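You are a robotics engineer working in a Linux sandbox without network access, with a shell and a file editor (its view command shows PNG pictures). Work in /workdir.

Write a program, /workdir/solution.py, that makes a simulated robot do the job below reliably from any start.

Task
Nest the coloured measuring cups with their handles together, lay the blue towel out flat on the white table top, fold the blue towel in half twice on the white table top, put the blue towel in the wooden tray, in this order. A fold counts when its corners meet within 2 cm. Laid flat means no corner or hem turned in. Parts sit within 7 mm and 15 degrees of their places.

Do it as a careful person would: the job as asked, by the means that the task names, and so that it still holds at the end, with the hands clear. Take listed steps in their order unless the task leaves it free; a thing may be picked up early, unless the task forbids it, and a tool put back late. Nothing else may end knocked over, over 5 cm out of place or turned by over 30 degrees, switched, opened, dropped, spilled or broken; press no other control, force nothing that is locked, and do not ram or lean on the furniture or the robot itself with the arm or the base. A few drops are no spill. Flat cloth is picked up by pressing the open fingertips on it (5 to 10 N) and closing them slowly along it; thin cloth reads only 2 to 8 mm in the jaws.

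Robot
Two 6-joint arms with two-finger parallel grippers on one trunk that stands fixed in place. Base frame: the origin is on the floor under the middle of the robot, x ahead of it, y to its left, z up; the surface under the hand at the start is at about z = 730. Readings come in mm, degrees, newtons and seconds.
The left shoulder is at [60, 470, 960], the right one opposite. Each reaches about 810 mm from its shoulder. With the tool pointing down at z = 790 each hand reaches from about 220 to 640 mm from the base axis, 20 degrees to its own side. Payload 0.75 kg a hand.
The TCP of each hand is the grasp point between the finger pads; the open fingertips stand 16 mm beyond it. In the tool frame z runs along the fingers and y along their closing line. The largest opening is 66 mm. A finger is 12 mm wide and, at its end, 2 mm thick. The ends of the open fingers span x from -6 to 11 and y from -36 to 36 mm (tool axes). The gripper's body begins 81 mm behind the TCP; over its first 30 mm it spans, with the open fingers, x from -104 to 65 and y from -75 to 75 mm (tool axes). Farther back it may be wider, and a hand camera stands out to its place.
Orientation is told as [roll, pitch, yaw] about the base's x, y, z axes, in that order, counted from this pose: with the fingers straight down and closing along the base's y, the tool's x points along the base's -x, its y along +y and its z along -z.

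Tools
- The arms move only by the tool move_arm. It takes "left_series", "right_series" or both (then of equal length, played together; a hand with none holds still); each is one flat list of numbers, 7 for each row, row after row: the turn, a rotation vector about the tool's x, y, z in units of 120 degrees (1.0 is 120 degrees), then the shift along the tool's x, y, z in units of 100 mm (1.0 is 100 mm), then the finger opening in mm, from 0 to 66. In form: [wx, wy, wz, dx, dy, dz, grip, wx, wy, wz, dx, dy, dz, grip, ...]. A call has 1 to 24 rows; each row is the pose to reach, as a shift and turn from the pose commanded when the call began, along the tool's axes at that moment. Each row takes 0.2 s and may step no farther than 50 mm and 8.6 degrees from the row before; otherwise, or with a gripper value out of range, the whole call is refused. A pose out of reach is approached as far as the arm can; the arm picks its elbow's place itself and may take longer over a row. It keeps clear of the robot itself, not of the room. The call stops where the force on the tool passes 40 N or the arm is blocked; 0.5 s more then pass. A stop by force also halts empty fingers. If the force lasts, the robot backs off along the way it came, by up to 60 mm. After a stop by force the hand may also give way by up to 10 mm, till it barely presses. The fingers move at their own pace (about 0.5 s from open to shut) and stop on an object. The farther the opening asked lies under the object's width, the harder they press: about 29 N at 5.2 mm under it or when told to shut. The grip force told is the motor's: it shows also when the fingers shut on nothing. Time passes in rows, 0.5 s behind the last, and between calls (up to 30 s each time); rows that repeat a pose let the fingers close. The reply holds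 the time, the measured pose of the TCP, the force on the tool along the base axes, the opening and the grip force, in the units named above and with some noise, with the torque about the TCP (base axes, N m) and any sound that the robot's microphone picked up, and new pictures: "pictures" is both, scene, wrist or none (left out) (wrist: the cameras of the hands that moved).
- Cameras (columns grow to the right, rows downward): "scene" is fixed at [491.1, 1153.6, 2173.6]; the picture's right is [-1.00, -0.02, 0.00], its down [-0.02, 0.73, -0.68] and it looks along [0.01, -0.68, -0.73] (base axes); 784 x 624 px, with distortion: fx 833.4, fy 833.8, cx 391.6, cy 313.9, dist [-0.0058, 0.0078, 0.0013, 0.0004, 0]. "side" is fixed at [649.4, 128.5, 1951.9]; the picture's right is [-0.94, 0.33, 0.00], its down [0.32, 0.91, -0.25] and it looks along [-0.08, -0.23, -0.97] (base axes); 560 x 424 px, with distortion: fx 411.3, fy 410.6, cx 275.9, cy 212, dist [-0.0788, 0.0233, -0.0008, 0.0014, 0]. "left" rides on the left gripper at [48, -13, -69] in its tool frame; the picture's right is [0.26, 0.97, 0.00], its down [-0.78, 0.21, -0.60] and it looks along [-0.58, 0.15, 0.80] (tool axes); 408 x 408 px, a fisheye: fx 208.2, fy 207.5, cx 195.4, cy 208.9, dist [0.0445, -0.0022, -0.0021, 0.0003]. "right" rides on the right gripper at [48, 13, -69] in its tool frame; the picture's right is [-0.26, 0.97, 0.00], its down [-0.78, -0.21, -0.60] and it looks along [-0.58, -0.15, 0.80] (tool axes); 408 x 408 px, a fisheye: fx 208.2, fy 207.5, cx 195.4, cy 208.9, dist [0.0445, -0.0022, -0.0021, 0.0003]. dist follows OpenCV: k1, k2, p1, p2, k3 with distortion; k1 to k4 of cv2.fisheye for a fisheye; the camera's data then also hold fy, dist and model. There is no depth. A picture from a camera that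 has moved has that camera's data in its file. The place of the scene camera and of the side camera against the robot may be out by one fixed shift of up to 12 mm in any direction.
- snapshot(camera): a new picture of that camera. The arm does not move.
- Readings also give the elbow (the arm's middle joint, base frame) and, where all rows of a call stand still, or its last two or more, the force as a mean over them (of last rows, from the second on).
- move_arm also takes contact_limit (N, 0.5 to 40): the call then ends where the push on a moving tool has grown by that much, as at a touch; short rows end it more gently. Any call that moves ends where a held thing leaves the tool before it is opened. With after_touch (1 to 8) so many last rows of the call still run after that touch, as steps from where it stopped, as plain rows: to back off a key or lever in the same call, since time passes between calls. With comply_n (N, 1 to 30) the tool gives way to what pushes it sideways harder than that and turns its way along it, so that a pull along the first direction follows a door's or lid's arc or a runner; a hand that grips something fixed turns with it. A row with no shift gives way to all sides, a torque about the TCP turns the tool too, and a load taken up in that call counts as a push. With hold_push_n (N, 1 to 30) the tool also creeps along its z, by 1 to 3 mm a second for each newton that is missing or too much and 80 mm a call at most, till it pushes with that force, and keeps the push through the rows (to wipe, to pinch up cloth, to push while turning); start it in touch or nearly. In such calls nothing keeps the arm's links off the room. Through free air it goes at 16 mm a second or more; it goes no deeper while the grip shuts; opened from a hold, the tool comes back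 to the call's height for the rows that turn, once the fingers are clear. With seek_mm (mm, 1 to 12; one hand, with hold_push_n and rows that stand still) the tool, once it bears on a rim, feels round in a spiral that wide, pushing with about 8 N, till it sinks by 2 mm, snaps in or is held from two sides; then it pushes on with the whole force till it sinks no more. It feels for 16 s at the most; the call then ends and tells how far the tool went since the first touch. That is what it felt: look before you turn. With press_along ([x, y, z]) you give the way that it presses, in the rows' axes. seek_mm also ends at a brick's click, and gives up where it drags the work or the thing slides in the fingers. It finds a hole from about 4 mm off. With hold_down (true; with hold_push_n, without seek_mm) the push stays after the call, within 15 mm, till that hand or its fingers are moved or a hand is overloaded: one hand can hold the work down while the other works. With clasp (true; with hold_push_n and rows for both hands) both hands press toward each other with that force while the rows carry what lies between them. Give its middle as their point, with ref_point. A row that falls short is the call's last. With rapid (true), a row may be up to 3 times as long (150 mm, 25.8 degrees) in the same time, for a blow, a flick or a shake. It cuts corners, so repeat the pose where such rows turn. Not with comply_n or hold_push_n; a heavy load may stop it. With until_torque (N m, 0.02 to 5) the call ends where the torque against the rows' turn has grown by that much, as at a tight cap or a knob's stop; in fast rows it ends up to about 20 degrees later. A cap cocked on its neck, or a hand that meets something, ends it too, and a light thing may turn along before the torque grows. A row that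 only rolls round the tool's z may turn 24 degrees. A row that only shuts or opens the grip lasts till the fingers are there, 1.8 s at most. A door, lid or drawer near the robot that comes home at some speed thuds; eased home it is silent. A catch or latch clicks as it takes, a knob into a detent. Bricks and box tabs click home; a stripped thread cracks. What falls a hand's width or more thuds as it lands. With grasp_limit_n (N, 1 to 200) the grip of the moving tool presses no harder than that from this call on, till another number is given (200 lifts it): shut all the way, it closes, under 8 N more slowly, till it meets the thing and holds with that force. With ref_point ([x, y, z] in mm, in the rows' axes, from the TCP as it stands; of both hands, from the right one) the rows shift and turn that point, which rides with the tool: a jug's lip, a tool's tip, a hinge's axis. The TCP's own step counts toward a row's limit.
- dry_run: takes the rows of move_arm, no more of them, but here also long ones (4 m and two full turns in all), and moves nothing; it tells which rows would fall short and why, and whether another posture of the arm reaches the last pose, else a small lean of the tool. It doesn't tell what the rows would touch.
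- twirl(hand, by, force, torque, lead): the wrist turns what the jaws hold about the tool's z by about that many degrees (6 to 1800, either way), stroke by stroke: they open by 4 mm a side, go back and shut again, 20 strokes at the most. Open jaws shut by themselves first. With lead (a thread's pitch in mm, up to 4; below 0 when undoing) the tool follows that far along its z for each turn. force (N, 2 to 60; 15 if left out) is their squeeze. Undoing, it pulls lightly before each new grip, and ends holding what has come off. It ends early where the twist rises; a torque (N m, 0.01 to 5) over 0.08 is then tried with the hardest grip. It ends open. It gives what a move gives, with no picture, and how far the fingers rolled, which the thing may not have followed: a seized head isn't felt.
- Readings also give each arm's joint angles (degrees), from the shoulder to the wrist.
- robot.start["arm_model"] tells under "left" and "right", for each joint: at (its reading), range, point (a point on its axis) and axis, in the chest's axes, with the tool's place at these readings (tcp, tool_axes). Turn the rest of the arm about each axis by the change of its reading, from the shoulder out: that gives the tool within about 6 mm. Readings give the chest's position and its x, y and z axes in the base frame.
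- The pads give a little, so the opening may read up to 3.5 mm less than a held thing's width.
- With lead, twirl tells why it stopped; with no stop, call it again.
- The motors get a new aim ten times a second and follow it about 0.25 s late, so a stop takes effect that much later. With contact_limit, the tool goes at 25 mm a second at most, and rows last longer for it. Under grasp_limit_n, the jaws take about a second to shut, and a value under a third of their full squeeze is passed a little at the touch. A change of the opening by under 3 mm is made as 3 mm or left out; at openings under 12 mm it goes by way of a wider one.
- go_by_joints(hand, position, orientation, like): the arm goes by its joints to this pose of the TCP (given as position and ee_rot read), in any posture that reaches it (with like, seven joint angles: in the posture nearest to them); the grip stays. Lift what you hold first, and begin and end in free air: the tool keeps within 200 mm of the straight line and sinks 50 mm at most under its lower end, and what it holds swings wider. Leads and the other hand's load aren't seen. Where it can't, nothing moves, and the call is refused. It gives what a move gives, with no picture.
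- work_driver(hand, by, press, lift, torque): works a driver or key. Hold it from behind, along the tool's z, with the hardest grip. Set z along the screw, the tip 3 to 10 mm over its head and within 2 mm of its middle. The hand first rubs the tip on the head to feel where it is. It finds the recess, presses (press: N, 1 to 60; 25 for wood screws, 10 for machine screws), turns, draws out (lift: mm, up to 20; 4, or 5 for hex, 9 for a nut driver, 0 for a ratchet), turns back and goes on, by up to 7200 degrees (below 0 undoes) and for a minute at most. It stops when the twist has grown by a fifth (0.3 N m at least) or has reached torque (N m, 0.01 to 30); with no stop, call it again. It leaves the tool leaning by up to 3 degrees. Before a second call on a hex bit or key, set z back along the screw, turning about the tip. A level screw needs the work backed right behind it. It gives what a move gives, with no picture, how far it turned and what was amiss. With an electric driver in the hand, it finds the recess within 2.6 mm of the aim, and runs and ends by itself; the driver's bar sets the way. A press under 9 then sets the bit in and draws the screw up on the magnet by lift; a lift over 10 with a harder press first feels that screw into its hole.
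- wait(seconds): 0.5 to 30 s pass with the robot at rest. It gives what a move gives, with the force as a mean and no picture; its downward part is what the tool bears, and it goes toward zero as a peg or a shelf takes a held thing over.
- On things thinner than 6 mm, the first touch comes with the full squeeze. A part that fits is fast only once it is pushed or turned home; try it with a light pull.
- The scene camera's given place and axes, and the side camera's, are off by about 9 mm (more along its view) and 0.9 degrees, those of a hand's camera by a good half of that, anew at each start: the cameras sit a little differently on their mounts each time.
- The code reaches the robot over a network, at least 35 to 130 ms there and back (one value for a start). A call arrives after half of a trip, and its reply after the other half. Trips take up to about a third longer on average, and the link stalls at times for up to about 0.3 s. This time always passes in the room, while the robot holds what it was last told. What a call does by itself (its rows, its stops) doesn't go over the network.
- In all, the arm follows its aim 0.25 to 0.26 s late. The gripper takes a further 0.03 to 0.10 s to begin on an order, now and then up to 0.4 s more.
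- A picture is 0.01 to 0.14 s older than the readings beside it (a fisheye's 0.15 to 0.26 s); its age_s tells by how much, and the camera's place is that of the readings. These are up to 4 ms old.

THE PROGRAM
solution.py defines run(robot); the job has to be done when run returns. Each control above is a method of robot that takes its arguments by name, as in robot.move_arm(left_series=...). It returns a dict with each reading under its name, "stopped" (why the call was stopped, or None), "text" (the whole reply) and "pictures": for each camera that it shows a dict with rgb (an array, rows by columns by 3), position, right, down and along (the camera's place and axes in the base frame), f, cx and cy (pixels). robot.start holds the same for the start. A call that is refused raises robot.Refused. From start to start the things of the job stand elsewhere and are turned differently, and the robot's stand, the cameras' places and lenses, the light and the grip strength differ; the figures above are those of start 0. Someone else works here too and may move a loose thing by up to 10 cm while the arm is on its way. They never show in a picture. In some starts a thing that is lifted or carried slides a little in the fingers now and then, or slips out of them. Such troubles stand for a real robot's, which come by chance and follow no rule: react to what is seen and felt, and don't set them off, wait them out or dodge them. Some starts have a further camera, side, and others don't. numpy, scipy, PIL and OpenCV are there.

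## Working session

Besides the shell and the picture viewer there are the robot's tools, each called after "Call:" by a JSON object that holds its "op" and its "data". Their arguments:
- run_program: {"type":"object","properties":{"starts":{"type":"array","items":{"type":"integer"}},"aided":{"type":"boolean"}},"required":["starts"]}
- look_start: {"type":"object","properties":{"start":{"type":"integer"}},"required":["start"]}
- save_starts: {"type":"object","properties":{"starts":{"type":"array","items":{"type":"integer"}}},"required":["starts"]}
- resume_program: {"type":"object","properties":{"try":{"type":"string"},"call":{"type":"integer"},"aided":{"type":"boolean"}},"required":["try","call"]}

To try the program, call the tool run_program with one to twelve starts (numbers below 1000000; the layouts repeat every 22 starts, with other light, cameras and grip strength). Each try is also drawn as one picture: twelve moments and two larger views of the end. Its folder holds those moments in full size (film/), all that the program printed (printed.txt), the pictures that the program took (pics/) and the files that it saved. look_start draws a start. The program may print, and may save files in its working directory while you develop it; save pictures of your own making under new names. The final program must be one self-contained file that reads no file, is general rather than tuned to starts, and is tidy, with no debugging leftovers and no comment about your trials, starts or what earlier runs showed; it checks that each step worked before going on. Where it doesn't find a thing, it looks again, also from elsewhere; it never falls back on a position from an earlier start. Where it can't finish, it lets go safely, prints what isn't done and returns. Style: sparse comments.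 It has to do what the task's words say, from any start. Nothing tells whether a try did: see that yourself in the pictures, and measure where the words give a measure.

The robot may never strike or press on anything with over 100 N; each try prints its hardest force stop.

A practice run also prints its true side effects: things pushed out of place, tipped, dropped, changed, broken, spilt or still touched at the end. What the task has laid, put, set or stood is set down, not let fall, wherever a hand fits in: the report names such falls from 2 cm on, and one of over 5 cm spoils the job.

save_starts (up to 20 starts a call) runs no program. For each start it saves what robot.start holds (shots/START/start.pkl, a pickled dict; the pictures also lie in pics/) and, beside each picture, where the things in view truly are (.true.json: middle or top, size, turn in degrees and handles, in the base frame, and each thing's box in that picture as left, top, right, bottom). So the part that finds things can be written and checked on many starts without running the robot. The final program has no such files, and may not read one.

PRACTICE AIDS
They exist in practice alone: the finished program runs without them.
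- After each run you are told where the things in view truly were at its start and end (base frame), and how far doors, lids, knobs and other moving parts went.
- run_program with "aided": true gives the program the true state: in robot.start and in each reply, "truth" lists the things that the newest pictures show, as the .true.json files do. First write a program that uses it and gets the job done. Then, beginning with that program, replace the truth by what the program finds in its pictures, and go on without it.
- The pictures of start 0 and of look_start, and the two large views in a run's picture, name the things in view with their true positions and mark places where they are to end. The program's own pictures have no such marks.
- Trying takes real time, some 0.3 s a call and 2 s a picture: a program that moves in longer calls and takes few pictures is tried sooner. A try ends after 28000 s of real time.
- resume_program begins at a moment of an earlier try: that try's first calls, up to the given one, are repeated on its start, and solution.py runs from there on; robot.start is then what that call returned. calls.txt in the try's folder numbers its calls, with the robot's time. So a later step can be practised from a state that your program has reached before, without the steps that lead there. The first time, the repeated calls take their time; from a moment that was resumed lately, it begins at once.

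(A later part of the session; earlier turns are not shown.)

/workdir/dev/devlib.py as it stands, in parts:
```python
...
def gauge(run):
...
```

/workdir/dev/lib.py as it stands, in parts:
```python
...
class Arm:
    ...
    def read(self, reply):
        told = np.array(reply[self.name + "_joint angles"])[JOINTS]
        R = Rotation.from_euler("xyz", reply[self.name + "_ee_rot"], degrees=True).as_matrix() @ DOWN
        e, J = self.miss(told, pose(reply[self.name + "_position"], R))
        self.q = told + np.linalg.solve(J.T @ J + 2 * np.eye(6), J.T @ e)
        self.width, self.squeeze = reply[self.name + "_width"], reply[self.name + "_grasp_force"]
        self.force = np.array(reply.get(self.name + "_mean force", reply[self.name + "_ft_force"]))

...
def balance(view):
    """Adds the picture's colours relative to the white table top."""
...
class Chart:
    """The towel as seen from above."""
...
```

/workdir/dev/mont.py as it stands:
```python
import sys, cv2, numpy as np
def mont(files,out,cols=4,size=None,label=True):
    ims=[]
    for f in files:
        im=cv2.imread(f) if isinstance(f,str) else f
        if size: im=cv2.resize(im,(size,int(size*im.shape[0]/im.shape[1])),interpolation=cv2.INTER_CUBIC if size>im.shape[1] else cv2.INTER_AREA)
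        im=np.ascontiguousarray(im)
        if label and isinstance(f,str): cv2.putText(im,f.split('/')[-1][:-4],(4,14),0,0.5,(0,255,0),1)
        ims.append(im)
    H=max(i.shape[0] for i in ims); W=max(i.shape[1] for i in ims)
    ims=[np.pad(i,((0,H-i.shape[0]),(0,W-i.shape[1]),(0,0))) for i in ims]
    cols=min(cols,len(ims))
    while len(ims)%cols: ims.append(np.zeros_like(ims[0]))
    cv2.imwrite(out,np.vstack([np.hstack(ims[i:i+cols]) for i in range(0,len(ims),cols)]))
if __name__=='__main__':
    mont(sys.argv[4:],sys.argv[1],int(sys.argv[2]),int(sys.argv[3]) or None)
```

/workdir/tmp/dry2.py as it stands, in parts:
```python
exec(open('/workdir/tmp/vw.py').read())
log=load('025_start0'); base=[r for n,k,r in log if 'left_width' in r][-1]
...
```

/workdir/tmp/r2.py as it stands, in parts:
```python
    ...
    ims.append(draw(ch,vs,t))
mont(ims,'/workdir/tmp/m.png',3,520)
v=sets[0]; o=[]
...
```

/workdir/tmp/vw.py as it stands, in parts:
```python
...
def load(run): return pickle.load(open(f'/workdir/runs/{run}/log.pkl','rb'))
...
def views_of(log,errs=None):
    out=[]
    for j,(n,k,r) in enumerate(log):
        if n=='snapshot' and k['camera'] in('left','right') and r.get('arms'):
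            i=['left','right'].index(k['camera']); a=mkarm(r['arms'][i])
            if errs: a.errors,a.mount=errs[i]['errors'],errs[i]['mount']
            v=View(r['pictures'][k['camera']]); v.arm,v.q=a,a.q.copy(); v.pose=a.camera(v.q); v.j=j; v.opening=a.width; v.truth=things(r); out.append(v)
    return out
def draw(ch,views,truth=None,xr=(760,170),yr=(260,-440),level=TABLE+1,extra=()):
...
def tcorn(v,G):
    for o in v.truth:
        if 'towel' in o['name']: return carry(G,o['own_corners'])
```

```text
truly, at the start (base frame, mm): plastic measure middle [520.0, 108.0, 753.0], turned -5.0 degrees; plastic measure middle [600.0, -63.0, 753.0], turned -29.0 degrees; plastic measure middle [303.0, 257.0, 753.0], turned 147.0 degrees; plastic measure middle [307.0, 101.0, 752.0], turned -156.0 degrees; plastic measure middle [599.0, 237.0, 752.0], turned 14.0 degrees; plastic measure middle [367.0, -31.0, 752.0], turned 150.0 degrees; plastic measure middle [246.0, 1.0, 751.0], turned 13.0 degrees; blue towel middle [433.0, -270.0, 759.0], its own corners [[482.0, -263.0, 731.0], [426.0, -396.0, 731.0], [498.0, -327.0, 743.0], [401.0, -126.0, 731.0]], 19% lying open; white table top top [545.0, -190.0, 730.0], turned 90.0 degrees; wooden tray top [468.0, -540.0, 736.0], turned -96.0 degrees; wooden tray middle [468.0, -540.0, 745.0], turned -96.0 degrees
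truly, at the end (base frame, mm): plastic measure middle [432.0, 199.0, 753.0], turned 0.0 degrees; plastic measure middle [428.0, 184.0, 757.0], turned -8.0 degrees; plastic measure middle [427.0, 184.0, 761.0], turned -8.0 degrees; plastic measure middle [426.0, 180.0, 764.0], turned -11.0 degrees; plastic measure middle [444.0, 271.0, 755.0], turned -175.0 degrees; plastic measure middle [235.0, 262.0, 752.0], turned -135.0 degrees; plastic measure middle [198.0, 6.0, 751.0], turned 108.0 degrees; blue towel middle [433.0, -270.0, 759.0], its own corners [[482.0, -263.0, 731.0], [426.0, -396.0, 731.0], [498.0, -327.0, 743.0], [401.0, -126.0, 731.0]], 19% lying open; white table top top [545.0, -190.0, 730.0], turned 90.0 degrees; wooden tray top [468.0, -540.0, 736.0], turned -96.0 degrees; wooden tray middle [468.0, -540.0, 745.0], turned -96.0 degrees
0.5 -1.8] 2.3
  outer [-1.  -1.4 -2. ] [ 2.1  2.1 10.6] -7
  in [ 0.  -1.1 -4.6] [ 0.8 -0.8  1.7]
  down [ 1.1 -0.4 -2.1] [-0.8  1.9  6.5]
  placed [-1.6 -4.5 -0.2] -0.4 [np.float64(2.2), np.float64(3.3), np.float64(4.2)]
teal left 0 [-0.1  0.7 -0.2] nest
  held 29 [-4.3  0.4 -7.2] [-3.1 -2.8  0. ] 2.0
  outer [ 0.8 -0.7 -2.5] [-0.2 -4.8 12.9] -8
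  in [ 0.1  0.7 -5. ] [ 1.9 -0.4  2.1]
  down [ 1.9 -5.7  5.6] [-1.6 -2.1 20.4]
  placed [ 2.2 -7.9  3.4] 121.3 [np.float64(3.9), np.float64(5.1), np.float64(6.4), np.float64(7.5)]
pink left 12 [0.5 2.1 0.6] nest
  held 47 [-0.3  1.1 -9.8] [ 0.8 -1.2  1.2] 2.3
  outer [ 1.1 -0.7 -2. ] [ 2.  -7.9 17.8] 114
  in [-0.6  1.2 -5.2] [ 1.6 -1.7  2.2]
  down [ 0.3 -2.2 -1.1] [ 5.8 -5.2  0.7]
the pink cup is not where it was put
the pink cup is not to be seen
the purple cup is not in its place
purple left 0 [-1.6 -1.9 -0.1] nest
purple left 0 [ 1.5  1.6 -0.3] nest
move stopped: out of reach
purple left 0 [-0.3  0.3  0. ] nest
move stopped: out of reach
purple left 0 [ 0.  -0.1  0.2] nest
move stopped: out of reach
purple left 0 [ 0.   0.2 -0.1] nest
move stopped: out of reach
purple left 0 [ 0.3 -0.5 -0.1] nest
move stopped: out of reach
purple left 0 [-0.3  0.6  0.1] nest
move stopped: out of reach
purple left 0 [ 0.3 -0.3 -0.3] nest
move stopped: out of reach
purple left 0 [-0.1  0.   0.2] nest
move stopped: out of reach
purple left 0 [-0.3  0.  -0. ] nest
move stopped: out of reach
purple left 0 [ 0.5 -0.  -0.2] nest
move stopped: out of reach
purple left 0 [-0.4 -0.   0.4] nest
move stopped: out of reach
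purple left 0 [ 0.3 -0.2 -0.3] nest
move stopped: out of reach
purple left 0 [-0.5  0.2 -0.1] nest
move stopped: out of reach
purple left 0 [ 0.2 -0.   0.3] nest
move stopped: out of reach
purple left 0 [ 0.3  0.  -0. ] nest
move stopped: out of reach
purple left 0 [-0.3 -0.2  0. ] nest
move stopped: out of reach
purple left 0 [0.1 0.1 0. ] nest
move stopped: out of reach
purple left 0 [-0.1 -0.   0. ] nest
move stopped: out of reach
purple left 0 [0.1 0.1 0.1] nest
move stopped: out of reach
purple left 0 [-0.1 -0.1 -0.1] nest
move stopped: out of reach
purple left 0 [ 0.1 -0.2  0. ] nest
move stopped: out of reach
purple left 0 [ 0.   0.4 -0.1] nest
move stopped: out of reach
purple left 0 [-0.1 -0.4 -0.1] nest
move stopped: out of reach
purple left 0 [-0.2  0.3  0.4] nest
move stopped: out of reach
purple left 0 [-0.1 -0.1 -0.1] nest
move stopped: out of reach
FAILED the cups are not nested
wall 716 pics 74 sim 521

start 13: the program ran to its end; ended at 392 s after 292 calls; force stops 0; side effects: none; picture: runs/044_start13/film.png
truly, at the start (base frame, mm): plastic measure middle [592.0, 70.0, 753.0], turned -2.0 degrees; plastic measure middle [699.0, -116.0, 753.0], turned 9.0 degrees; plastic measure middle [354.0, 179.0, 753.0], turned 149.0 degrees; plastic measure middle [392.0, -23.0, 752.0], turned 179.0 degrees; plastic measure middle [676.0, 208.0, 752.0], turned -34.0 degrees; plastic measure middle [356.0, -131.0, 752.0], turned -90.0 degrees; plastic measure middle [278.0, 30.0, 751.0], turned -97.0 degrees; blue towel middle [505.0, -273.0, 758.0], its own corners [[544.0, -275.0, 731.0], [477.0, -399.0, 731.0], [553.0, -315.0, 731.0], [487.0, -143.0, 731.0]], 18% lying open; white table top top [595.0, -240.0, 730.0], turned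 90.0 degrees; wooden tray top [458.0, -545.0, 736.0], turned -89.0 degrees; wooden tray middle [458.0, -545.0, 745.0], turned -89.0 degrees
truly, at the end (base frame, mm): plastic measure middle [540.0, 197.0, 753.0], turned 32.0 degrees; plastic measure middle [542.0, 193.0, 757.0], turned 30.0 degrees; plastic measure middle [542.0, 191.0, 761.0], turned 30.0 degrees; plastic measure middle [543.0, 192.0, 764.0], turned 27.0 degrees; plastic measure middle [543.0, 193.0, 768.0], turned 25.0 degrees; plastic measure middle [541.0, 194.0, 771.0], turned 33.0 degrees; plastic measure middle [541.0, 197.0, 775.0], turned 33.0 degrees; blue towel middle [505.0, -273.0, 758.0], its own corners [[544.0, -275.0, 731.0], [477.0, -399.0, 731.0], [553.0, -315.0, 731.0], [487.0, -143.0, 731.0]], 18% lying open; white table top top [595.0, -240.0, 730.0], turned 90.0 degrees; wooden tray top [458.0, -545.0, 736.0], turned -89.0 degrees; wooden tray middle [458.0, -545.0, 745.0], turned -89.0 degrees
5  0.1 -6.5] [ 4.9 -0.   4.8] 2.9
  placed [0.4 1.  1. ] 0.0 []
orange left 0 [ 1.8 -0.7  0.5] nest
  held 31 [ 0.9  1.4 -3. ] [-0.2  0.6 -0. ] 1.4
  outer [ 1.2 -1.3 -0.1] [0. 0. 0.] 31
  in [ 0.   0.7 -1.4] [ 1.8 -1.6  1.4]
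  down [-0.4  1.3 -3. ] [-0.8 -0.3  1.6]
  placed [-0.2  0.8  1.3] -0.2 [np.float64(1.2)]
yellow left 0 [0.3 0.4 0.5] nest
  held 54 [ 0.5  1.6 -1.9] [-0.4  0.4  1.1] 1.7
  outer [ 0.3  0.3 -0.1] [0.1 1.4 5.6] 32
  in [-0.6  0.1 -1.8] [ 1.9 -0.9  1.9]
  down [ 1.9 -0.2 -0.2] [-4.7  2.3  0.5]
  placed [-0.5 -1.2 -1.8] 0.4 [np.float64(0.6), np.float64(1.5)]
green left 22 [-0.2  0.9 -0.5] [352.  70.]
  held 32 [ 3.  -0.8 -0.3] [ 0.3  1.4 -2. ] 2.4
  placed [ 1.6 -1.8 -0.6] 0.8 [np.float64(0.6), np.float64(1.5)]
green left 0 [ 0.1 -0.3  0.6] nest
  held 40 [-1.3 -2.7 -1.8] [ 4.4 -2.4 -1. ] 1.9
  outer [2.7 0.9 2.2] [ 1.8 -0.4 10.1] 32
  in [-0.6  0.2 -1.5] [ 1.6 -1.   2.5]
  down [-0.6  0.2 -2. ] [ 2.9 -1.7  2.4]
  placed [-0.4 -1.7 -0.9] -2.6 [np.float64(1.0), np.float64(2.2), np.float64(2.0)]
teal left 30 [-1.3 -0.  -0.9] [422. 154.]
  held 36 [ 1.4  0.4 -5. ] [ 0.3  0.4 -0.3] 2.8
  placed [0.  0.8 0.9] -5.6 [np.float64(1.0), np.float64(2.2), np.float64(2.0)]
teal left 0 [ 0.8 -1.  -2.8] nest
  held 31 [-1.1  2.5 -5.1] [-0.9  0.6 -3.9] 2.3
  outer [ 1.4 -0.9 -1.8] [ 0.7 -2.8 11.6] 31
  in [-0.9 -0.4 -2.6] [0.  0.4 1.1]
  down [ 0.8 -0.3  0.7] [10.6 -8.  -1.5]
  placed [ 2.6 -3.4  4.2] -6.9 [np.float64(3.1), np.float64(5.8), np.float64(5.7), np.float64(4.5)]
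pink right 22 [-0.6 -0.4  0. ] [352.  70.]
  held 54 [ 1.6  0.6 -1.5] [ 2.2 -0.8  4.6] 2.6
  placed [ 1.4  0.7 -0.1] 0.0 [np.float64(3.1), np.float64(5.8), np.float64(5.7), np.float64(4.5)]
pink left 0 [ 0.1  0.3 -0.6] nest
  held 37 [ 0.8  1.6 -0.5] [ 0.5  2.8 -0.7] 2.3
  outer [-0.5 -1.6 -2.4] [ 2.4 -4.9 17.4] 27
  in [-1.1 -0.4 -2.3] [ 2.8 -1.7  1.6]
  down [-0.7  0.1 -0.1] [ 9.6 -8.3 -2.3]
  placed [1.1 0.2 0.5] -0.3 [np.float64(3.2), np.float64(5.2), np.float64(2.5), np.float64(1.6), np.float64(1.3)]
purple left 0 [ 0.3 -0.3 -0.1] nest
  held 51 [ 0.9  1.2 -3.2] [ 0.4  0.7 -0.7] 2.9
  outer [ 0.3 -0.3 -0.5] [ 1.6 -0.4 22.1] 32
  in [-0.1  0.9 -2.3] [ 2.6 -1.8  1.9]
  down [ 0.2  0.4 -1.7] [ 1.5 -0.5  2.3]
  placed [ 0.4 -1.1  1. ] -0.1 [np.float64(3.2), np.float64(5.0), np.float64(3.3), np.float64(0.6), np.float64(1.4), np.float64(0.6)]
NESTED 280 380.1
   tray 0.7 None
   tray 0.7 None
   tray 0.7 None
   tray 0.7 None
FAILED the tray is not to be seen
wall 653 pics 49 sim 392

start 16: the program ran to its end; ended at 464 s after 378 calls; force stops 0; side effects: none; picture: runs/044_start16/film.png
truly, at the start (base frame, mm): plastic measure middle [583.0, 112.0, 753.0], turned -5.0 degrees; plastic measure middle [570.0, -115.0, 753.0], turned 58.0 degrees; plastic measure middle [265.0, 231.0, 753.0], turned -104.0 degrees; plastic measure middle [323.0, 103.0, 752.0], turned 180.0 degrees; plastic measure middle [520.0, 238.0, 752.0], turned 6.0 degrees; plastic measure middle [353.0, -6.0, 752.0], turned -165.0 degrees; plastic measure middle [242.0, -96.0, 751.0], turned -77.0 degrees; blue towel middle [329.0, -224.0, 759.0], its own corners [[377.0, -214.0, 731.0], [331.0, -363.0, 731.0], [378.0, -280.0, 788.0], [294.0, -97.0, 731.0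]], 19% lying open; white table top top [495.0, -190.0, 730.0], turned 90.0 degrees; wooden tray top [471.0, -551.0, 736.0], turned -87.0 degrees; wooden tray middle [471.0, -551.0, 745.0], turned -87.0 degrees
truly, at the end (base frame, mm): plastic measure middle [402.0, 252.0, 753.0], turned 60.0 degrees; plastic measure middle [402.0, 256.0, 757.0], turned 61.0 degrees; plastic measure middle [231.0, 186.0, 753.0], turned -104.0 degrees; plastic measure middle [323.0, 103.0, 752.0], turned 180.0 degrees; plastic measure middle [520.0, 238.0, 752.0], turned 6.0 degrees; plastic measure middle [353.0, -6.0, 752.0], turned -165.0 degrees; plastic measure middle [242.0, -96.0, 751.0], turned -77.0 degrees; blue towel middle [329.0, -224.0, 759.0], its own corners [[377.0, -214.0, 731.0], [331.0, -363.0, 731.0], [378.0, -280.0, 788.0], [294.0, -97.0, 731.0]], 19% lying open; white table top top [495.0, -190.0, 730.0], turned 90.0 degrees; wooden tray top [471.0, -551.0, 736.0], turned -87.0 degrees; wooden tray middle [471.0, -551.0, 745.0], turned -87.0 degrees
 in the hand
orange right -12 [-1.4 -1.7  0.1] [254.  28.]
  held 0 [-0. -0. -0.] [-0. -0.  0.] 13.2
the orange cup is not in the hand
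orange right -12 [-1.6 -3.1 -0.2] [254.  28.]
the right hand cannot reach [ 567. -190.  826.]
orange right -12 [-0.5  0.2  0.8] [254.  28.]
  held 57 [-0.5 -0.7  1.1] [ 0.6 -0.4 -3.9] 2.2
  placed [1.3 0.  2.8] -0.2 []
orange left 0 [ 0.6  1.4 -0.8] nest
  held 26 [ 0.3  1.5 -2.7] [0.5 2.1 5.3] 1.3
  outer [ 1.9 -1.  -0.6] [0. 0. 0.] 60
  in [ 0.4  0.5 -3.1] [-0.4  0.6  1.6]
  down [ 0.1  1.1 -3. ] [1.4 0.2 1.8]
  placed [0.7 4.  2.7] 0.5 [np.float64(3.8)]
yellow left 0 [-0.5 -0.7  1.4] nest
missed the yellow cup
the yellow cup is not in its place
yellow left 0 [-0.2 -0.6  0. ] nest
move stopped: out of reach
yellow left 0 [ 0.3  0.1 -0.2] nest
move stopped: out of reach
yellow left 0 [-0.2 -0.1  0.6] nest
move stopped: out of reach
yellow left 0 [ 0.   0.  -0.1] nest
move stopped: out of reach
yellow left 0 [ 0.2  0.2 -0.3] nest
move stopped: out of reach
yellow left 0 [0.1 0.1 0.3] nest
move stopped: out of reach
yellow left 0 [-0.4 -0.3  0. ] nest
move stopped: out of reach
yellow left 0 [ 0.3  0.2 -0.5] nest
move stopped: out of reach
yellow left 0 [-0.2 -0.   0.1] nest
move stopped: out of reach
yellow left 0 [ 0.3 -0.1  0.1] nest
move stopped: out of reach
yellow left 0 [-0.5  0.2  0. ] nest
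move stopped: out of reach
yellow left 0 [ 0.5  0.1 -0.1] nest
move stopped: out of reach
yellow left 0 [-0.  -0.2 -0. ] nest
move stopped: out of reach
yellow left 0 [-0.2 -0.1  0.2] nest
move stopped: out of reach
yellow left 0 [-0.  -0.1 -0.1] nest
move stopped: out of reach
yellow left 0 [0.  0.3 0.2] nest
move stopped: out of reach
yellow left 0 [-0.  -0.3 -0.2] nest
move stopped: out of reach
yellow left 0 [0.2 0.3 0.2] nest
move stopped: out of reach
yellow left 0 [-0.  -0.1  0.2] nest
move stopped: out of reach
yellow left 0 [-0.  -0.  -0.3] nest
move stopped: out of reach
yellow left 0 [-0.2  0.   0.1] nest
move stopped: out of reach
yellow left 0 [ 0.1 -0.2  0.2] nest
move stopped: out of reach
yellow left 0 [-0.   0.  -0.1] nest
move stopped: out of reach
yellow left 0 [-0.2  0.1 -0.2] nest
move stopped: out of reach
yellow left 0 [ 0.5 -0.1  0. ] nest
move stopped: out of reach
yellow left 0 [-0.5  0.1  0.3] nest
move stopped: out of reach
yellow left 0 [ 0.3  0.2 -0.4] nest
move stopped: out of reach
yellow left 0 [-0.3  0.1  0. ] nest
move stopped: out of reach
FAILED the cups are not nested
wall 591 pics 51 sim 464

start 17: the program ran to its end; ended at 953 s after 668 calls; force stops 0; side effects: none; picture: runs/044_start17/film.png
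truly, at the start (base frame, mm): plastic measure middle [583.0, 107.0, 753.0], turned -2.0 degrees; plastic measure middle [690.0, -137.0, 753.0], turned -18.0 degrees; plastic measure middle [354.0, 208.0, 753.0], turned 179.0 degrees; plastic measure middle [371.0, 93.0, 752.0], turned 178.0 degrees; plastic measure middle [542.0, 261.0, 752.0], turned -179.0 degrees; plastic measure middle [512.0, -21.0, 752.0], turned -168.0 degrees; plastic measure middle [366.0, -39.0, 751.0], turned -40.0 degrees; blue towel middle [495.0, -257.0, 759.0], its own corners [[543.0, -251.0, 731.0], [477.0, -381.0, 731.0], [542.0, -306.0, 731.0], [471.0, -110.0, 731.0]], 19% lying open; white table top top [595.0, -190.0, 730.0], turned 90.0 degrees; wooden tray top [541.0, -501.0, 736.0], turned -80.0 degrees
truly, at the end (base frame, mm): plastic measure middle [534.0, 236.0, 753.0], turned 1.0 degrees; plastic measure middle [538.0, 235.0, 757.0], turned 2.0 degrees; plastic measure middle [537.0, 234.0, 761.0], turned 2.0 degrees; plastic measure middle [535.0, 232.0, 764.0], turned 1.0 degrees; plastic measure middle [534.0, 231.0, 768.0], turned -1.0 degrees; plastic measure middle [534.0, 231.0, 771.0], turned -6.0 degrees; plastic measure middle [536.0, 238.0, 775.0], turned 6.0 degrees; blue towel middle [314.0, -232.0, 743.0], its own corners [[305.0, -46.0, 735.0], [389.0, -393.0, 741.0], [367.0, -364.0, 731.0], [211.0, -39.0, 729.0]], 33% lying open; white table top top [595.0, -190.0, 730.0], turned 90.0 degrees; wooden tray top [541.0, -501.0, 736.0], turned -80.0 degrees; wooden tray middle [541.0, -501.0, 745.0], turned -80.0 degrees

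   hem [204.1 -43.5] [ 365.7 -399.8] 0.47 True False
   hem [204.1 -43.5] [ 400.2 -353.3] 0.27 True False
move stopped: out of reach
   box [332.1 140.2 349.7 147.9] 30.8 [0.59, 0.35, 0.73, 0.43]
state None 0.33 870.0 606 open 0.33 top 774.0 sides (357, 38, 361, 94) diag (324, 396) [[305, -46, 735], [389, -393, 741], [367, -364, 731], [211, -39, 729]]
   hem [ 365.5 -400.2] [203.2 -46.2] 0.38 False True
   hem [ 399.  -354.9] [203.2 -46.2] 0.57 False True
   hem [203.2 -46.2] [ 365.5 -400.2] 0.47 True False
   hem [203.2 -46.2] [ 399.  -354.9] 0.29 True False
move stopped: out of reach
   box [335.6 138.2 345.7 149.5] 31.2 [0.59, 0.35, 0.77, 0.43]
state None 0.33 888.1 620 open 0.33 top 774.0 sides (357, 38, 361, 94) diag (324, 396) [[305, -46, 735], [389, -393, 741], [367, -364, 731], [211, -39, 729]]
   hem [ 365.2 -400.5] [204.2 -44.3] 0.39 False True
   hem [ 397.5 -356.9] [204.2 -44.3] 0.56 False True
   hem [204.2 -44.3] [ 365.2 -400.5] 0.47 True False
   hem [204.2 -44.3] [ 397.5 -356.9] 0.29 True False
move stopped: out of reach
   box [332.5 139.9 347.4 148.8] 30.6 [0.6, 0.34, 0.76, 0.43]
state None 0.33 906.5 634 open 0.33 top 774.0 sides (357, 38, 361, 94) diag (324, 396) [[305, -46, 735], [389, -393, 741], [367, -364, 731], [211, -39, 729]]
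   hem [ 365.6 -400. ] [203.5 -45.8] 0.39 False True
   hem [ 395.7 -359.3] [203.5 -45.8] 0.55 False True
   hem [203.5 -45.8] [ 365.6 -400. ] 0.47 True False
   hem [203.5 -45.8] [ 395.7 -359.3] 0.31 True False
move stopped: out of reach
   box [334.1 138.2 346.8 149. ] 31.2 [0.6, 0.35, 0.76, 0.43]
state None 0.33 924.6 648 open 0.33 top 774.0 sides (357, 38, 361, 94) diag (324, 396) [[305, -46, 735], [389, -393, 741], [367, -364, 731], [211, -39, 729]]
   hem [ 367.1 -400.5] [205.3 -44. ] 0.4 False True
   hem [ 397.1 -356.5] [205.3 -44. ] 0.57 False True
   hem [205.3 -44. ] [ 367.1 -400.5] 0.47 True False
   hem [205.3 -44. ] [ 397.1 -356.5] 0.29 True False
move stopped: out of reach
   box [330.6 142.3 350.2 149.2] 30.9 [0.6, 0.35, 0.71, 0.43]
state None 0.33 942.9 662 open 0.33 top 774.0 sides (357, 38, 361, 94) diag (324, 396) [[305, -46, 735], [389, -393, 741], [367, -364, 731], [211, -39, 729]]
   hem [ 365.1 -400.7] [203.8 -45. ] 0.38 False True
   hem [ 394.9 -360.3] [203.8 -45. ] 0.55 False True
   hem [203.8 -45. ] [ 365.1 -400.7] 0.47 True False
   hem [203.8 -45. ] [ 394.9 -360.3] 0.32 True False
move stopped: out of reach
FAILED the towel is not folded in the tray
wall 1890 pics 124 sim 953
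```

```bash
cd /workdir && for s in 0 1 2 3 4 6 17; do echo "=== $s"; sed -n '/NESTED/,$p' runs/044_start$s/printed.txt | grep -v -E "^   (hem|box)" | cut -c1-150 | head -22; done
```

```text
=== 0
NESTED 256 378.8
   tray 0.85 (array([ 550., -500.]), -3)
   tray 0.86 (array([ 550., -500.]), -3)
state None 0.18 393.3 270 open 0.18 top 810.0 sides (141, 113, 184, 144) diag (41, 256) [[544, -225, 731], [477, -349, 731], [553, -265, 731], [487, -
   pinched [('right', array([ 483., -124.,  730.]), 3.6)]
   trailed [340.4 -63.3 730. ] 58 11 -92 span 323
state None 0.24 443.9 295 open 0.26 top 787.0 sides (274, 266, 49, 78) diag (45, 225) [[402, -332, 731], [346, -64, 731], [357, -330, 731], [340, -288
   pinched [('right', array([ 337., -123.,  730.]), 3.6)]
   trailed [402.9   9.2 730. ] 95 4 -111 span 419
   pinched [('left', array([391., -23., 732.]), 2.9)]
state None 0.51 508.6 324 open 0.53 top 763.0 sides (404, 243, 416, 175) diag (263, 486) [[388, 25, 731], [533, -352, 731], [323, -230, 731], [525, 13
   pinched [('right', array([ 353., -221.,  730.]), 0.0)]
a pinch missed the towel
state None 0.51 531.0 339 open 0.52 top 762.0 sides (403, 242, 419, 179) diag (263, 485) [[388, 25, 731], [531, -352, 731], [322, -230, 731], [531, 13
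   pinched [('left', array([416.,  17., 731.]), 2.1), ('right', array([ 516., -293.,  730.]), 3.6)]
   lay away [440. -80. 730.] -4 317 dict_values([-55.188429984969424, -283.08110391122466])
state None 0.56 561.4 356 open 0.56 top 768.0 sides (413, 186, 379, 45) diag (395, 416) [[500, 101, 748], [538, -310, 741], [357, -267, 731], [456, 98
   pinched [('left', array([549.,  85., 732.]), 5.7), ('right', array([ 545., -260.,  730.]), 9.9)]
   lay away [440. -80. 730.] -4 337 dict_values([-87.6522814462057, -257.8238695123045])
state None 0.6 592.8 373 open 0.61 top 765.0 sides (422, 191, 423, 73) diag (432, 444) [[512, 116, 732], [543, -304, 754], [354, -286, 731], [441, 128
   pinched [('left', array([443.,  99., 730.]), 2.6), ('right', array([ 377., -264.,  730.]), 2.6)]
   lay final [440. -80. 730.] -4 346 dict_values([-59.40860780477283, 47.078335581323586])
=== 1
NESTED 240 336.3
   tray 0.7 (array([ 500., -442.]), 9)
   tray 0.85 (array([ 500., -442.]), 9)
state None 0.18 349.9 254 open 0.19 top 809.0 sides (148, 94, 202, 147) diag (67, 247) [[499, -212, 731], [408, -329, 731], [486, -277, 738], [429, -8
   pinched [('right', array([ 437., -108.,  730.]), 4.7)]
the towel's lowest corner is not to be seen
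state None 0.29 398.1 279 open 0.31 top 781.0 sides (267, 230, 54, 38) diag (49, 243) [[360, -262, 731], [251, -19, 742], [372, -214, 731], [336, -246
   pinched [('right', array([264., -82., 730.]), 3.7)]
   trailed [345.8 -83.5 730. ] 117 4 -43 span 336
state None 0.28 450.8 304 open 0.3 top 782.0 sides (86, 75, 201, 129) diag (99, 203) [[371, -188, 731], [369, -262, 775], [431, -267, 733], [414, -67,
   pinched [('right', array([431., -79., 730.]), 3.1)]
   trailed [337.3 -16.3 730. ] 86 2 -118 span 393
state None 0.32 506.6 329 open 0.34 top 770.0 sides (322, 101, 136, 100) diag (227, 225) [[377, -334, 734], [337, -14, 732], [377, -107, 731], [346, -
   pinched [('right', array([318., -48., 730.]), 2.2)]
   trailed [337.1  32.7 730. ] 89 3 -95 span 435
   pinched [('left', array([334.,  -1., 730.]), 3.1)]
state None 0.55 576.9 358 open 0.56 top 765.0 sides (383, 219, 418, 271) diag (216, 467) [[296, 58, 734], [482, -277, 733], [298, -158, 733], [534, 18
   pinched [('left', array([339.,  49., 730.]), 3.1), ('right', array([ 502., -234.,  730.]), 4.0)]
   lay final [390. -45. 730.] 0 354 dict_values([-42.46945851754178, -283.77236170738246])
state None 0.76 609.2 375 open 0.79 top 760.0 sides (422, 170, 302, 273) diag (357, 456) [[228, 153, 741], [257, -268, 731], [391, -164, 731], [499, 1
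   pinched [('left', array([261., 120., 730.]), 2.8), ('right', array([ 279., -222.,  730.]), 2.8)]
   lay away [390. -45. 730.] 0 331 dict_values([-51.339501489141746, 75.09650582737075])
=== 2
NESTED 264 363.5
   tray 0.7 None
   tray 0.77 (array([ 516., -462.]), -3)
state None 0.19 376.7 278 open 0.19 top 821.0 sides (156, 90, 224, 150) diag (97, 246) [[491, -216, 733], [394, -338, 731], [469, -304, 767], [406, -9
   pinched [('right', array([ 415., -134.,  730.]), 3.0)]
   trailed [394.1 -79.3 730. ] 92 1 -89 span 334
state None 0.26 424.7 303 open 0.27 top 776.0 sides (233, 192, 30, 59) diag (84, 191) [[404, -302, 731], [395, -69, 731], [336, -252, 731], [365, -258
   pinched [('right', array([ 391., -114.,  730.]), 2.7)]
   trailed [302.8  32.1 730. ] 82 8 -66 span 438
   pinched [('left', array([317.,   1., 730.]), 2.7)]
state None 0.55 495.8 332 open 0.57 top 765.0 sides (424, 276, 413, 262) diag (215, 478) [[305, 53, 731], [529, -307, 741], [294, -162, 731], [537, 17
   pinched [('left', array([504., 115., 730.]), 2.3), ('right', array([ 322., -158.,  730.]), 2.7)]
   lay away [390. -55. 730.] 0 317 dict_values([-75.79444973173761, 46.6802299716892])
state None 0.65 525.2 349 open 0.7 top 773.0 sides (421, 189, 409, 175) diag (452, 453) [[344, 180, 731], [306, -239, 740], [495, -246, 737], [517, 16
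   pinched [('left', array([356., 137., 730.]), 3.0), ('right', array([ 329., -218.,  730.]), 2.3)]
   lay final [390. -55. 730.] 0 347 dict_values([-62.86360451205451, 49.82998601703713])
state None 0.91 556.2 366 open 0.93 top 760.0 sides (430, 293, 392, 256) diag (524, 461) [[254, 168, 736], [250, -262, 732], [543, -269, 737], [506, 1
   pinched [('left', array([500., 106., 730.]), 2.7), ('right', array([ 510., -248.,  730.]), 2.3)]
   lay away [390. -55. 730.] 0 333 dict_values([-132.27108712261847, -231.00496950993335])
state None 0.81 587.9 383 open 0.84 top 762.0 sides (393, 262, 404, 228) diag (463, 471) [[290, 145, 731], [261, -247, 733], [522, -255, 757], [518, 1
   pinched [('left', array([491., 109., 730.]), 2.7), ('right', array([ 484., -206.,  730.]), 2.7)]
   lay away [390. -55. 730.] 0 295 dict_values([-127.65736448610824, -227.94683026791435])
=== 3
NESTED 302 421.8
   tray 0.81 (array([ 544., -512.]), -3)
   tray 0.85 (array([ 544., -508.]), -3)
state None 0.18 434.9 316 open 0.18 top 814.0 sides (141, 87, 222, 136) diag (109, 247) [[500, -259, 731], [437, -385, 731], [483, -346, 794], [438, -
STOP stopped in row 12 (right hand): the held thing left the tool
   pinched [('right', array([ 431., -180.,  730.]), 3.2)]
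   trailed [419.8 -74.4 730. ] 88 1 -101 span 342
state None 0.26 487.2 343 open 0.28 top 780.0 sides (203, 237, 17, 39) diag (52, 223) [[344, -259, 733], [414, -68, 731], [374, -302, 731], [371, -287
   pinched [('right', array([ 411., -111.,  730.]), 2.5)]
   trailed [377.8  13.2 730. ] 73 12 -108 span 420
   pinched [('left', array([368., -17., 731.]), 2.5)]
state None 0.57 552.0 372 open 0.57 top 767.0 sides (419, 283, 406, 258) diag (204, 475) [[296, 18, 734], [542, -321, 744], [294, -186, 731], [515, 15
   pinched [('left', array([502., 102., 730.]), 2.5), ('right', array([ 329., -181.,  730.]), 2.9)]
   lay away [430. -85. 730.] -4 324 dict_values([-88.58305634971776, 43.40844005991299])
state None 0.77 581.8 389 open 0.78 top 753.0 sides (432, 203, 410, 216) diag (473, 467) [[309, 140, 734], [312, -292, 731], [514, -286, 746], [524, 1
STOP stopped in row 4 (right hand): the held thing left the tool;
move stopped: stopped in row 4 (right hand): the held thing left the tool; the commanded pose is now the measured one
state None 0.67 606.4 409 open 0.69 top 760.0 sides (417, 199, 416, 169) diag (460, 450) [[329, 136, 731], [301, -280, 731], [499, -291, 745], [498, 1
   pinched [('left', array([518., 100., 731.]), 2.9), ('right', array([ 509., -261.,  730.]), 2.9)]
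   lay away [430. -85. 730.] -4 347 dict_values([-152.01849814434462, -233.50749515408137])
state None 0.79 638.7 426 open 0.82 top 751.0 sides (433, 196, 404, 226) diag (461, 475) [[339, 150, 738], [302, -281, 731], [497, -283, 746], [562, 1
STOP stopped in row 4 (right hand): the held thing left the tool;
=== 4
NESTED 236 310.0
   tray 0.78 (array([ 452., -464.]), 9)
state None 0.2 320.1 247 open 0.19 top 815.0 sides (144, 127, 219, 160) diag (83, 261) [[473, -227, 731], [380, -337, 731], [473, -279, 796], [415, -7
   pinched [('right', array([ 421., -129.,  730.]), 4.6)]
   trailed [ 444.9 -106.5  730. ] 32 38 -113 span 296
state None 0.18 371.3 272 open 0.19 top 795.0 sides (160, 141, 109, 82) diag (51, 240) [[368, -222, 750], [464, -95, 731], [349, -176, 738], [305, -27
   pinched [('right', array([ 417., -135.,  730.]), 3.3)]
   trailed [382.  -40.4 730. ] 85 4 -102 span 367
state None 0.27 429.4 297 open 0.28 top 788.0 sides (58, 51, 263, 193) diag (76, 222) [[344, -223, 731], [311, -243, 774], [324, -290, 760], [376, -33
   pinched [('right', array([373., -69., 730.]), 0.0)]
a pinch missed the towel
state None 0.27 452.5 312 open 0.28 top 788.0 sides (59, 51, 265, 195) diag (76, 224) [[344, -222, 731], [311, -242, 775], [323, -289, 760], [372, -29
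   pinched [('right', array([370., -70., 730.]), 2.1)]
   trailed [428.   18.4 730. ] 72 6 -122 span 426
   pinched [('left', array([407., -16., 732.]), 2.9)]
state None 0.56 528.1 341 open 0.58 top 764.0 sides (419, 239, 424, 282) diag (229, 482) [[284, -161, 731], [505, 195, 731], [303, 67, 736], [537, -28
   pinched [('left', array([510., 129., 730.]), 2.9), ('right', array([ 326., -155.,  730.]), 3.0)]
   lay away [390. -55. 730.] 0 323 dict_values([-71.25447558210499, 46.15458565322153])
state None 0.7 557.0 358 open 0.71 top 767.0 sides (413, 178, 434, 169) diag (459, 456) [[460, -240, 742], [501, 171, 732], [325, 199, 731], [291, -23
   pinched [('left', array([352., 167., 730.]), 2.9), ('right', array([ 320., -207.,  730.]), 2.7)]
   lay final [390. -55. 730.] 0 347 dict_values([-56.2423111948799, 52.724721510767125])
state None 0.96 586.7 375 open 0.97 top 742.0 sides (430, 284, 426, 289) diag (520, 510) [[533, -275, 738], [522, 155, 731], [238, 153, 736], [244, -2
=== 6
NESTED 603 771.3
   tray 0.78 (array([ 416., -478.]), -6)
state None 0.19 782.4 614 open 0.19 top 813.0 sides (153, 91, 217, 165) diag (78, 251) [[522, -235, 731], [405, -333, 731], [485, -299, 757], [450, -8
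   pinched [('right', array([ 476., -103.,  730.]), 3.6)]
   trailed [ 389.6 -131.8  730. ] 92 1 -80 span 289
state None 0.22 832.3 639 open 0.23 top 777.0 sides (113, 52, 117, 74) diag (74, 167) [[403, -236, 740], [393, -124, 731], [370, -170, 735], [348, -28
   pinched [('right', array([ 395., -164.,  730.]), 0.0)]
a pinch missed the towel
state None 0.21 854.6 654 open 0.22 top 777.0 sides (113, 49, 117, 74) diag (70, 166) [[404, -236, 739], [394, -124, 731], [380, -171, 733], [348, -28
   pinched [('right', array([ 395., -165.,  730.]), 0.0)]
a pinch missed the towel
state None 0.21 877.1 669 open 0.22 top 777.0 sides (113, 49, 118, 74) diag (69, 166) [[404, -236, 739], [394, -124, 731], [381, -171, 733], [348, -28
   pinched [('right', array([ 395., -165.,  730.]), 0.0)]
a pinch missed the towel
state None 0.21 899.7 684 open 0.23 top 777.0 sides (113, 49, 118, 74) diag (69, 166) [[404, -236, 739], [394, -124, 731], [382, -171, 733], [348, -28
   pinched [('right', array([ 395., -165.,  730.]), 0.0)]
a pinch missed the towel
state None 0.21 922.5 699 open 0.23 top 777.0 sides (113, 49, 118, 74) diag (69, 166) [[404, -236, 739], [394, -124, 731], [382, -171, 733], [348, -28
   pinched [('right', array([ 395., -165.,  730.]), 0.0)]
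a pinch missed the towel
state None 0.21 945.2 714 open 0.23 top 777.0 sides (113, 49, 118, 74) diag (69, 166) [[404, -236, 739], [394, -124, 731], [382, -171, 733], [348, -28
   pinched [('right', array([ 395., -165.,  730.]), 0.0)]
=== 17
NESTED 280 381.4
   tray 0.77 (array([ 526., -510.]), 9)
   tray 0.81 (array([ 530., -512.]), 9)
state None 0.17 394.6 294 open 0.19 top 810.0 sides (146, 99, 208, 158) diag (55, 271) [[543, -251, 731], [477, -381, 731], [542, -306, 731], [471, -1
STOP stopped in row 8 (right hand): the held thing left the tool;
   pinched [('right', array([ 456., -166.,  730.]), 4.0)]
   trailed [ 337.7 -182.7  730. ] 104 10 -70 span 244
state None 0.2 442.9 321 open 0.2 top 796.0 sides (228, 191, 117, 43) diag (107, 205) [[339, -331, 731], [461, -138, 731], [295, -233, 731], [369, -31
   pinched [('right', array([ 453., -192.,  730.]), 3.2)]
   trailed [329.3 -53.  730. ] 76 8 -47 span 364
state None 0.31 496.8 346 open 0.32 top 781.0 sides (276, 109, 255, 79) diag (301, 259) [[331, -43, 731], [282, -315, 731], [388, -339, 735], [397, -8
   pinched [('right', array([432., -62., 730.]), 4.2)]
   trailed [289.2 -55.  730. ] 59 5 -40 span 355
state None 0.29 549.8 371 open 0.29 top 786.0 sides (341, 108, 260, 87) diag (330, 258) [[360, -371, 733], [402, -33, 731], [295, -47, 731], [384, -29
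   pinched [('right', array([409., -83., 730.]), 13.0)]
   trailed [ 378.8 -119.3  730. ] 90 5 182 span 322
state None 0.33 597.8 396 open 0.33 top 774.0 sides (357, 39, 360, 94) diag (324, 397) [[305, -46, 735], [390, -393, 741], [366, -364, 731], [211, -39
move stopped: out of reach
state None 0.33 616.0 410 open 0.33 top 774.0 sides (357, 39, 360, 94) diag (324, 397) [[305, -46, 735], [390, -393, 741], [366, -364, 731], [211, -39
move stopped: out of reach
state None 0.33 634.0 424 open 0.33 top 774.0 sides (357, 39, 360, 94) diag (324, 397) [[305, -46, 735], [390, -393, 741], [366, -364, 731], [211, -39
move stopped: out of reach
```

```bash
cd /workdir && cat tmp/vw.py && ls -la runs/044_start4 | head -20 && ls runs/044_start4/pics | wc -l && sed -n '/NESTED/,$p' runs/044_start4/printed.txt | cut -c1-200 | sed -n '28,75p'
```

```text
import sys
exec(open('/workdir/dev/lib.py').read()); exec(open('/workdir/dev/devlib.py').read())
sys.path.insert(0,'/workdir/dev')
from mont import mont
def load(run): return pickle.load(open(f'/workdir/runs/{run}/log.pkl','rb'))
def mkarm(d):
    a=Arm.__new__(Arm); a.__dict__.update(d); return a
def views_of(log,errs=None):
    out=[]
    for j,(n,k,r) in enumerate(log):
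        if n=='snapshot' and k['camera'] in('left','right') and r.get('arms'):
            i=['left','right'].index(k['camera']); a=mkarm(r['arms'][i])
            if errs: a.errors,a.mount=errs[i]['errors'],errs[i]['mount']
            v=View(r['pictures'][k['camera']]); v.arm,v.q=a,a.q.copy(); v.pose=a.camera(v.q); v.j=j; v.opening=a.width; v.truth=things(r); out.append(v)
    return out
def draw(ch,views,truth=None,xr=(760,170),yr=(260,-440),level=TABLE+1,extra=()):
    im=np.stack([mosaic(views,lambda v:np.ascontiguousarray(v.image[...,c]),level)[0] for c in (2,1,0)],-1)
    xs=np.arange(xr[0],xr[1],-1.); ys=np.arange(yr[0],yr[1],-1.)
    P=np.stack([*np.meshgrid(xs,ys,indexing='ij'),np.zeros((len(xs),len(ys)))],-1)
    im=np.ascontiguousarray(np.uint8((on_map(np.float32(im),P)*190).clip(0,255)))
    px=lambda p:(int(round(yr[0]-p[1])),int(round(xr[0]-p[0])))
    if ch.found:
        cv2.polylines(im,[np.array([px(p) for p in ch.outline])],True,(0,160,0),1)
        for c in ch.corners:
            cv2.line(im,px(c.tip),px(c.tip+40*heading(c.inward)),(0,0,255) if c.square else (0,200,255),2); cv2.putText(im,f'{c.angle:.0f}/{c.blunt:.0f}',px(c.tip),0,0.55,(0,0,0),2)
    if truth is not None:
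        for i,p in enumerate(truth): cv2.circle(im,px(p),4,(255,0,255),1); cv2.putText(im,str(i),px(p+[14,14,0]),0,0.6,(255,0,255),2)
    for p in extra: cv2.circle(im,px(p),5,(0,255,255),-1)
    return im
def tcorn(v,G):
    for o in v.truth:
        if 'towel' in o['name']: return carry(G,o['own_corners'])
total 79072
drwxr-xr-x  4 agent agent     4096 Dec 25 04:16 .
drwxr-xr-x 67 agent agent     4096 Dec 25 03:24 ..
-rw-r--r--  1 agent agent    13922 Jan  1  1970 calls.txt
drwxr-xr-x  2 agent agent     4096 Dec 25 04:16 film
-rw-r--r--  1 agent agent  1054234 Jan  1  1970 film.png
-rw-r--r--  1 agent agent 79403231 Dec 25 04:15 log.pkl
drwxr-xr-x  2 agent agent    12288 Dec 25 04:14 pics
-rw-r--r--  1 agent agent    11143 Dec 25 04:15 printed.txt
-rw-r--r--  1 agent agent    85023 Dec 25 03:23 solution.py
-rw-r--r--  1 agent agent   181451 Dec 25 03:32 state.pkl
-rw-r--r--  1 agent agent   181451 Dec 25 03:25 survey.pkl
294
state None 0.7 557.0 358 open 0.71 top 767.0 sides (413, 178, 434, 169) diag (459, 456) [[460, -240, 742], [501, 171, 732], [325, 199, 731], [291, -234, 731]]
   hem [ 502.8 -239. ] [538.8  97.7] 0.78 True False
   hem [ 502.8 -239. ] [526.2 158.9] 0.77 True True
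   hem [538.8  97.7] [ 502.8 -239. ] 0.0 False True
   hem [538.8  97.7] [ 296.9 -231.8] 0.24 False True
   hem [526.2 158.9] [ 502.8 -239. ] 0.02 True True
   hem [526.2 158.9] [ 296.9 -231.8] 0.36 True True
   hem [335.4 197.2] [ 296.9 -231.8] 0.9 True True
   hem [ 296.9 -231.8] [538.8  97.7] 0.3 True False
   hem [ 296.9 -231.8] [526.2 158.9] 0.36 True True
   hem [ 296.9 -231.8] [335.4 197.2] 0.08 True True
   pinched [('left', array([352., 167., 730.]), 2.9), ('right', array([ 320., -207.,  730.]), 2.7)]
   lay final [390. -55. 730.] 0 347 dict_values([-56.2423111948799, 52.724721510767125])
   box [425.7 279.1 417.2 287.8] 7.1 [0.92, 0.91, 0.94, 0.94]
state None 0.96 586.7 375 open 0.97 top 742.0 sides (430, 284, 426, 289) diag (520, 510) [[533, -275, 738], [522, 155, 731], [238, 153, 736], [244, -273, 731]]
   hem [ 526.9 -277.8] [526.5 144. ] 0.92 True True
   hem [526.5 144. ] [ 526.9 -277.8] 0.01 True True
   hem [245.9 150.1] [ 252.  -272.2] 0.92 True True
   hem [ 252.  -272.2] [245.9 150.1] 0.0 True True
   pinched [('left', array([503., 119., 730.]), 3.0), ('right', array([ 504., -252.,  730.]), 2.9)]
   lay away [390. -55. 730.] 0 348 dict_values([-132.7209417045041, -228.64999842203233])
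   box [431.7 264.9 389.3 277.8] 20.0 [0.93, 0.91, 0.93, 0.83]
state None 0.9 617.8 392 open 0.92 top 749.0 sides (407, 284, 434, 289) diag (507, 511) [[533, -251, 741], [531, 156, 731], [247, 167, 736], [245, -267, 732]]
   hem [ 522.2 -248.9] [536.3 145.8] 0.75 False True
   hem [536.3 145.8] [ 522.2 -248.9] 0.0 True False
   hem [256.5 165.3] [ 246.6 -264.7] 0.93 True True
   hem [ 246.6 -264.7] [256.5 165.3] 0.02 True True
   pinched [('left', array([278., 139., 730.]), 2.9), ('right', array([ 270., -240.,  730.]), 2.1)]
   lay final [390. -55. 730.] 0 348 dict_values([-49.94147791000649, 48.879238857916164])
   box [430.8 286.4 419.2 287.2] 3.4 [0.93, 0.91, 0.95, 0.95]
state 0 0.98 647.6 409 open 0.99 top 739.0 sides (430, 290, 432, 291) diag (523, 516) [[535, -269, 735], [530, 161, 731], [240, 163, 737], [244, -269, 731]]
   fold [390.4 -56.8 730. ] 178 249 dict_values([20, 22])
   shut [(3.1, 4.3), (3.4, 3.4)]
   box [282.5 212.5 295.3 214.2] 6.6 [0.92, 0.94, 0.92, 0.94]
   box [282.5 212.5 295.3 214.2] 6.6 [0.92, 0.94, 0.92, 0.94]
state 1 0.5 687.9 426 open 0.51 top 747.0 sides (12, 293, 10, 296) diag (302, 287) [[526, -246, 734], [535, -238, 734], [562, 54, 737], [565, 47, 731]]
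   fold [448.9 -88.4 730. ] 171 175 dict_values([36, 20])
STOP stopped in row 15 (left hand): the held thing left the tool;
STOP stopped (right hand): the held thing left the tool; the comm
STOP stopped (left hand): the held thing left the tool; the comma
   shut [(2.9, 33.4), (3.9, 33.2)]
   box [219.2 146.5 227.7 146.5] 10.8 [0.92, 0.91, 0.91, 0.92]
   box [219.2 146.5 227.7 146.5] 10.8 [0.92, 0.91, 0.91, 0.92]
state None 0.26 722.8 444 open 0.27 top 763.0 sides (43, 48, 5, 7) diag (6, 48) [[473, -185, 733], [431, -194, 735], [478, -183, 736], [477, -179, 734]]
   pinched [('right', array([366.,  16., 730.]), 0.0)]
a pinch missed the towel
   box [208.6 146.5 228.6 147.2] 9.2 [0.88, 0.91, 0.91, 0.92]
state None 0.26 743.6 459 open 0.27 top 763.0 sides (43, 48, 5, 7) diag (6, 48) [[473, -185, 733], [431, -194, 735], [478, -183, 736], [477, -179, 734]]
```

```bash
cd /workdir && cat dev/mont.py && cat > tmp/st.py <<'E'
exec(open('/workdir/tmp/vw.py').read())
# st.py RUN first count [cols] [size] [grun]: charts of the towel scans
run=sys.argv[1]; a=int(sys.argv[2]); n=int(sys.argv[3]); cols=int(sys.argv[4]) if len(sys.argv)>4 else 4; size=int(sys.argv[5]) if len(sys.argv)>5 else 440
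log=load(run); G=gauge(sys.argv[6] if len(sys.argv)>6 else run); V=views_of(log)
scans=[V[i:i+4] for i in range(len(V)-3) if [v.j-V[i].j for v in V[i:i+4]]==[0,1,4,5]]
print(len(scans),'scans')
ims=[]
for k,vs in list(enumerate(scans))[a:a+n]:
    vs=[balance(v) for v in vs]; ch=Chart(vs); t=[tcorn(v,G) for v in vs]; t=next((x for x in t[::-1] if x is not None),None)
    im=draw(ch,vs,t,xr=(720,160),yr=(240,-400)); cv2.putText(im,f'{k} @{vs[-1].j}',(5,25),0,0.9,(0,0,200),2)
    ims.append(cv2.resize(im,(size,size*im.shape[0]//im.shape[1]),interpolation=cv2.INTER_AREA))
while len(ims)%cols: ims.append(0*ims[0])
cv2.imwrite('/workdir/tmp/m.png',np.vstack([np.hstack(ims[i:i+cols]) for i in range(0,len(ims),cols)]))
E
python3 tmp/st.py 044_start4 0 12
```

```text
import sys, cv2, numpy as np
def mont(files,out,cols=4,size=None,label=True):
    ims=[]
    for f in files:
        im=cv2.imread(f) if isinstance(f,str) else f
        if size: im=cv2.resize(im,(size,int(size*im.shape[0]/im.shape[1])),interpolation=cv2.INTER_CUBIC if size>im.shape[1] else cv2.INTER_AREA)
        im=np.ascontiguousarray(im)
        if label and isinstance(f,str): cv2.putText(im,f.split('/')[-1][:-4],(4,14),0,0.5,(0,255,0),1)
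        ims.append(im)
    H=max(i.shape[0] for i in ims); W=max(i.shape[1] for i in ims)
    ims=[np.pad(i,((0,H-i.shape[0]),(0,W-i.shape[1]),(0,0))) for i in ims]
    cols=min(cols,len(ims))
    while len(ims)%cols: ims.append(np.zeros_like(ims[0]))
    cv2.imwrite(out,np.vstack([np.hstack(ims[i:i+cols]) for i in range(0,len(ims),cols)]))
if __name__=='__main__':
    mont(sys.argv[4:],sys.argv[1],int(sys.argv[2]),int(sys.argv[3]) or None)
24 scans
```

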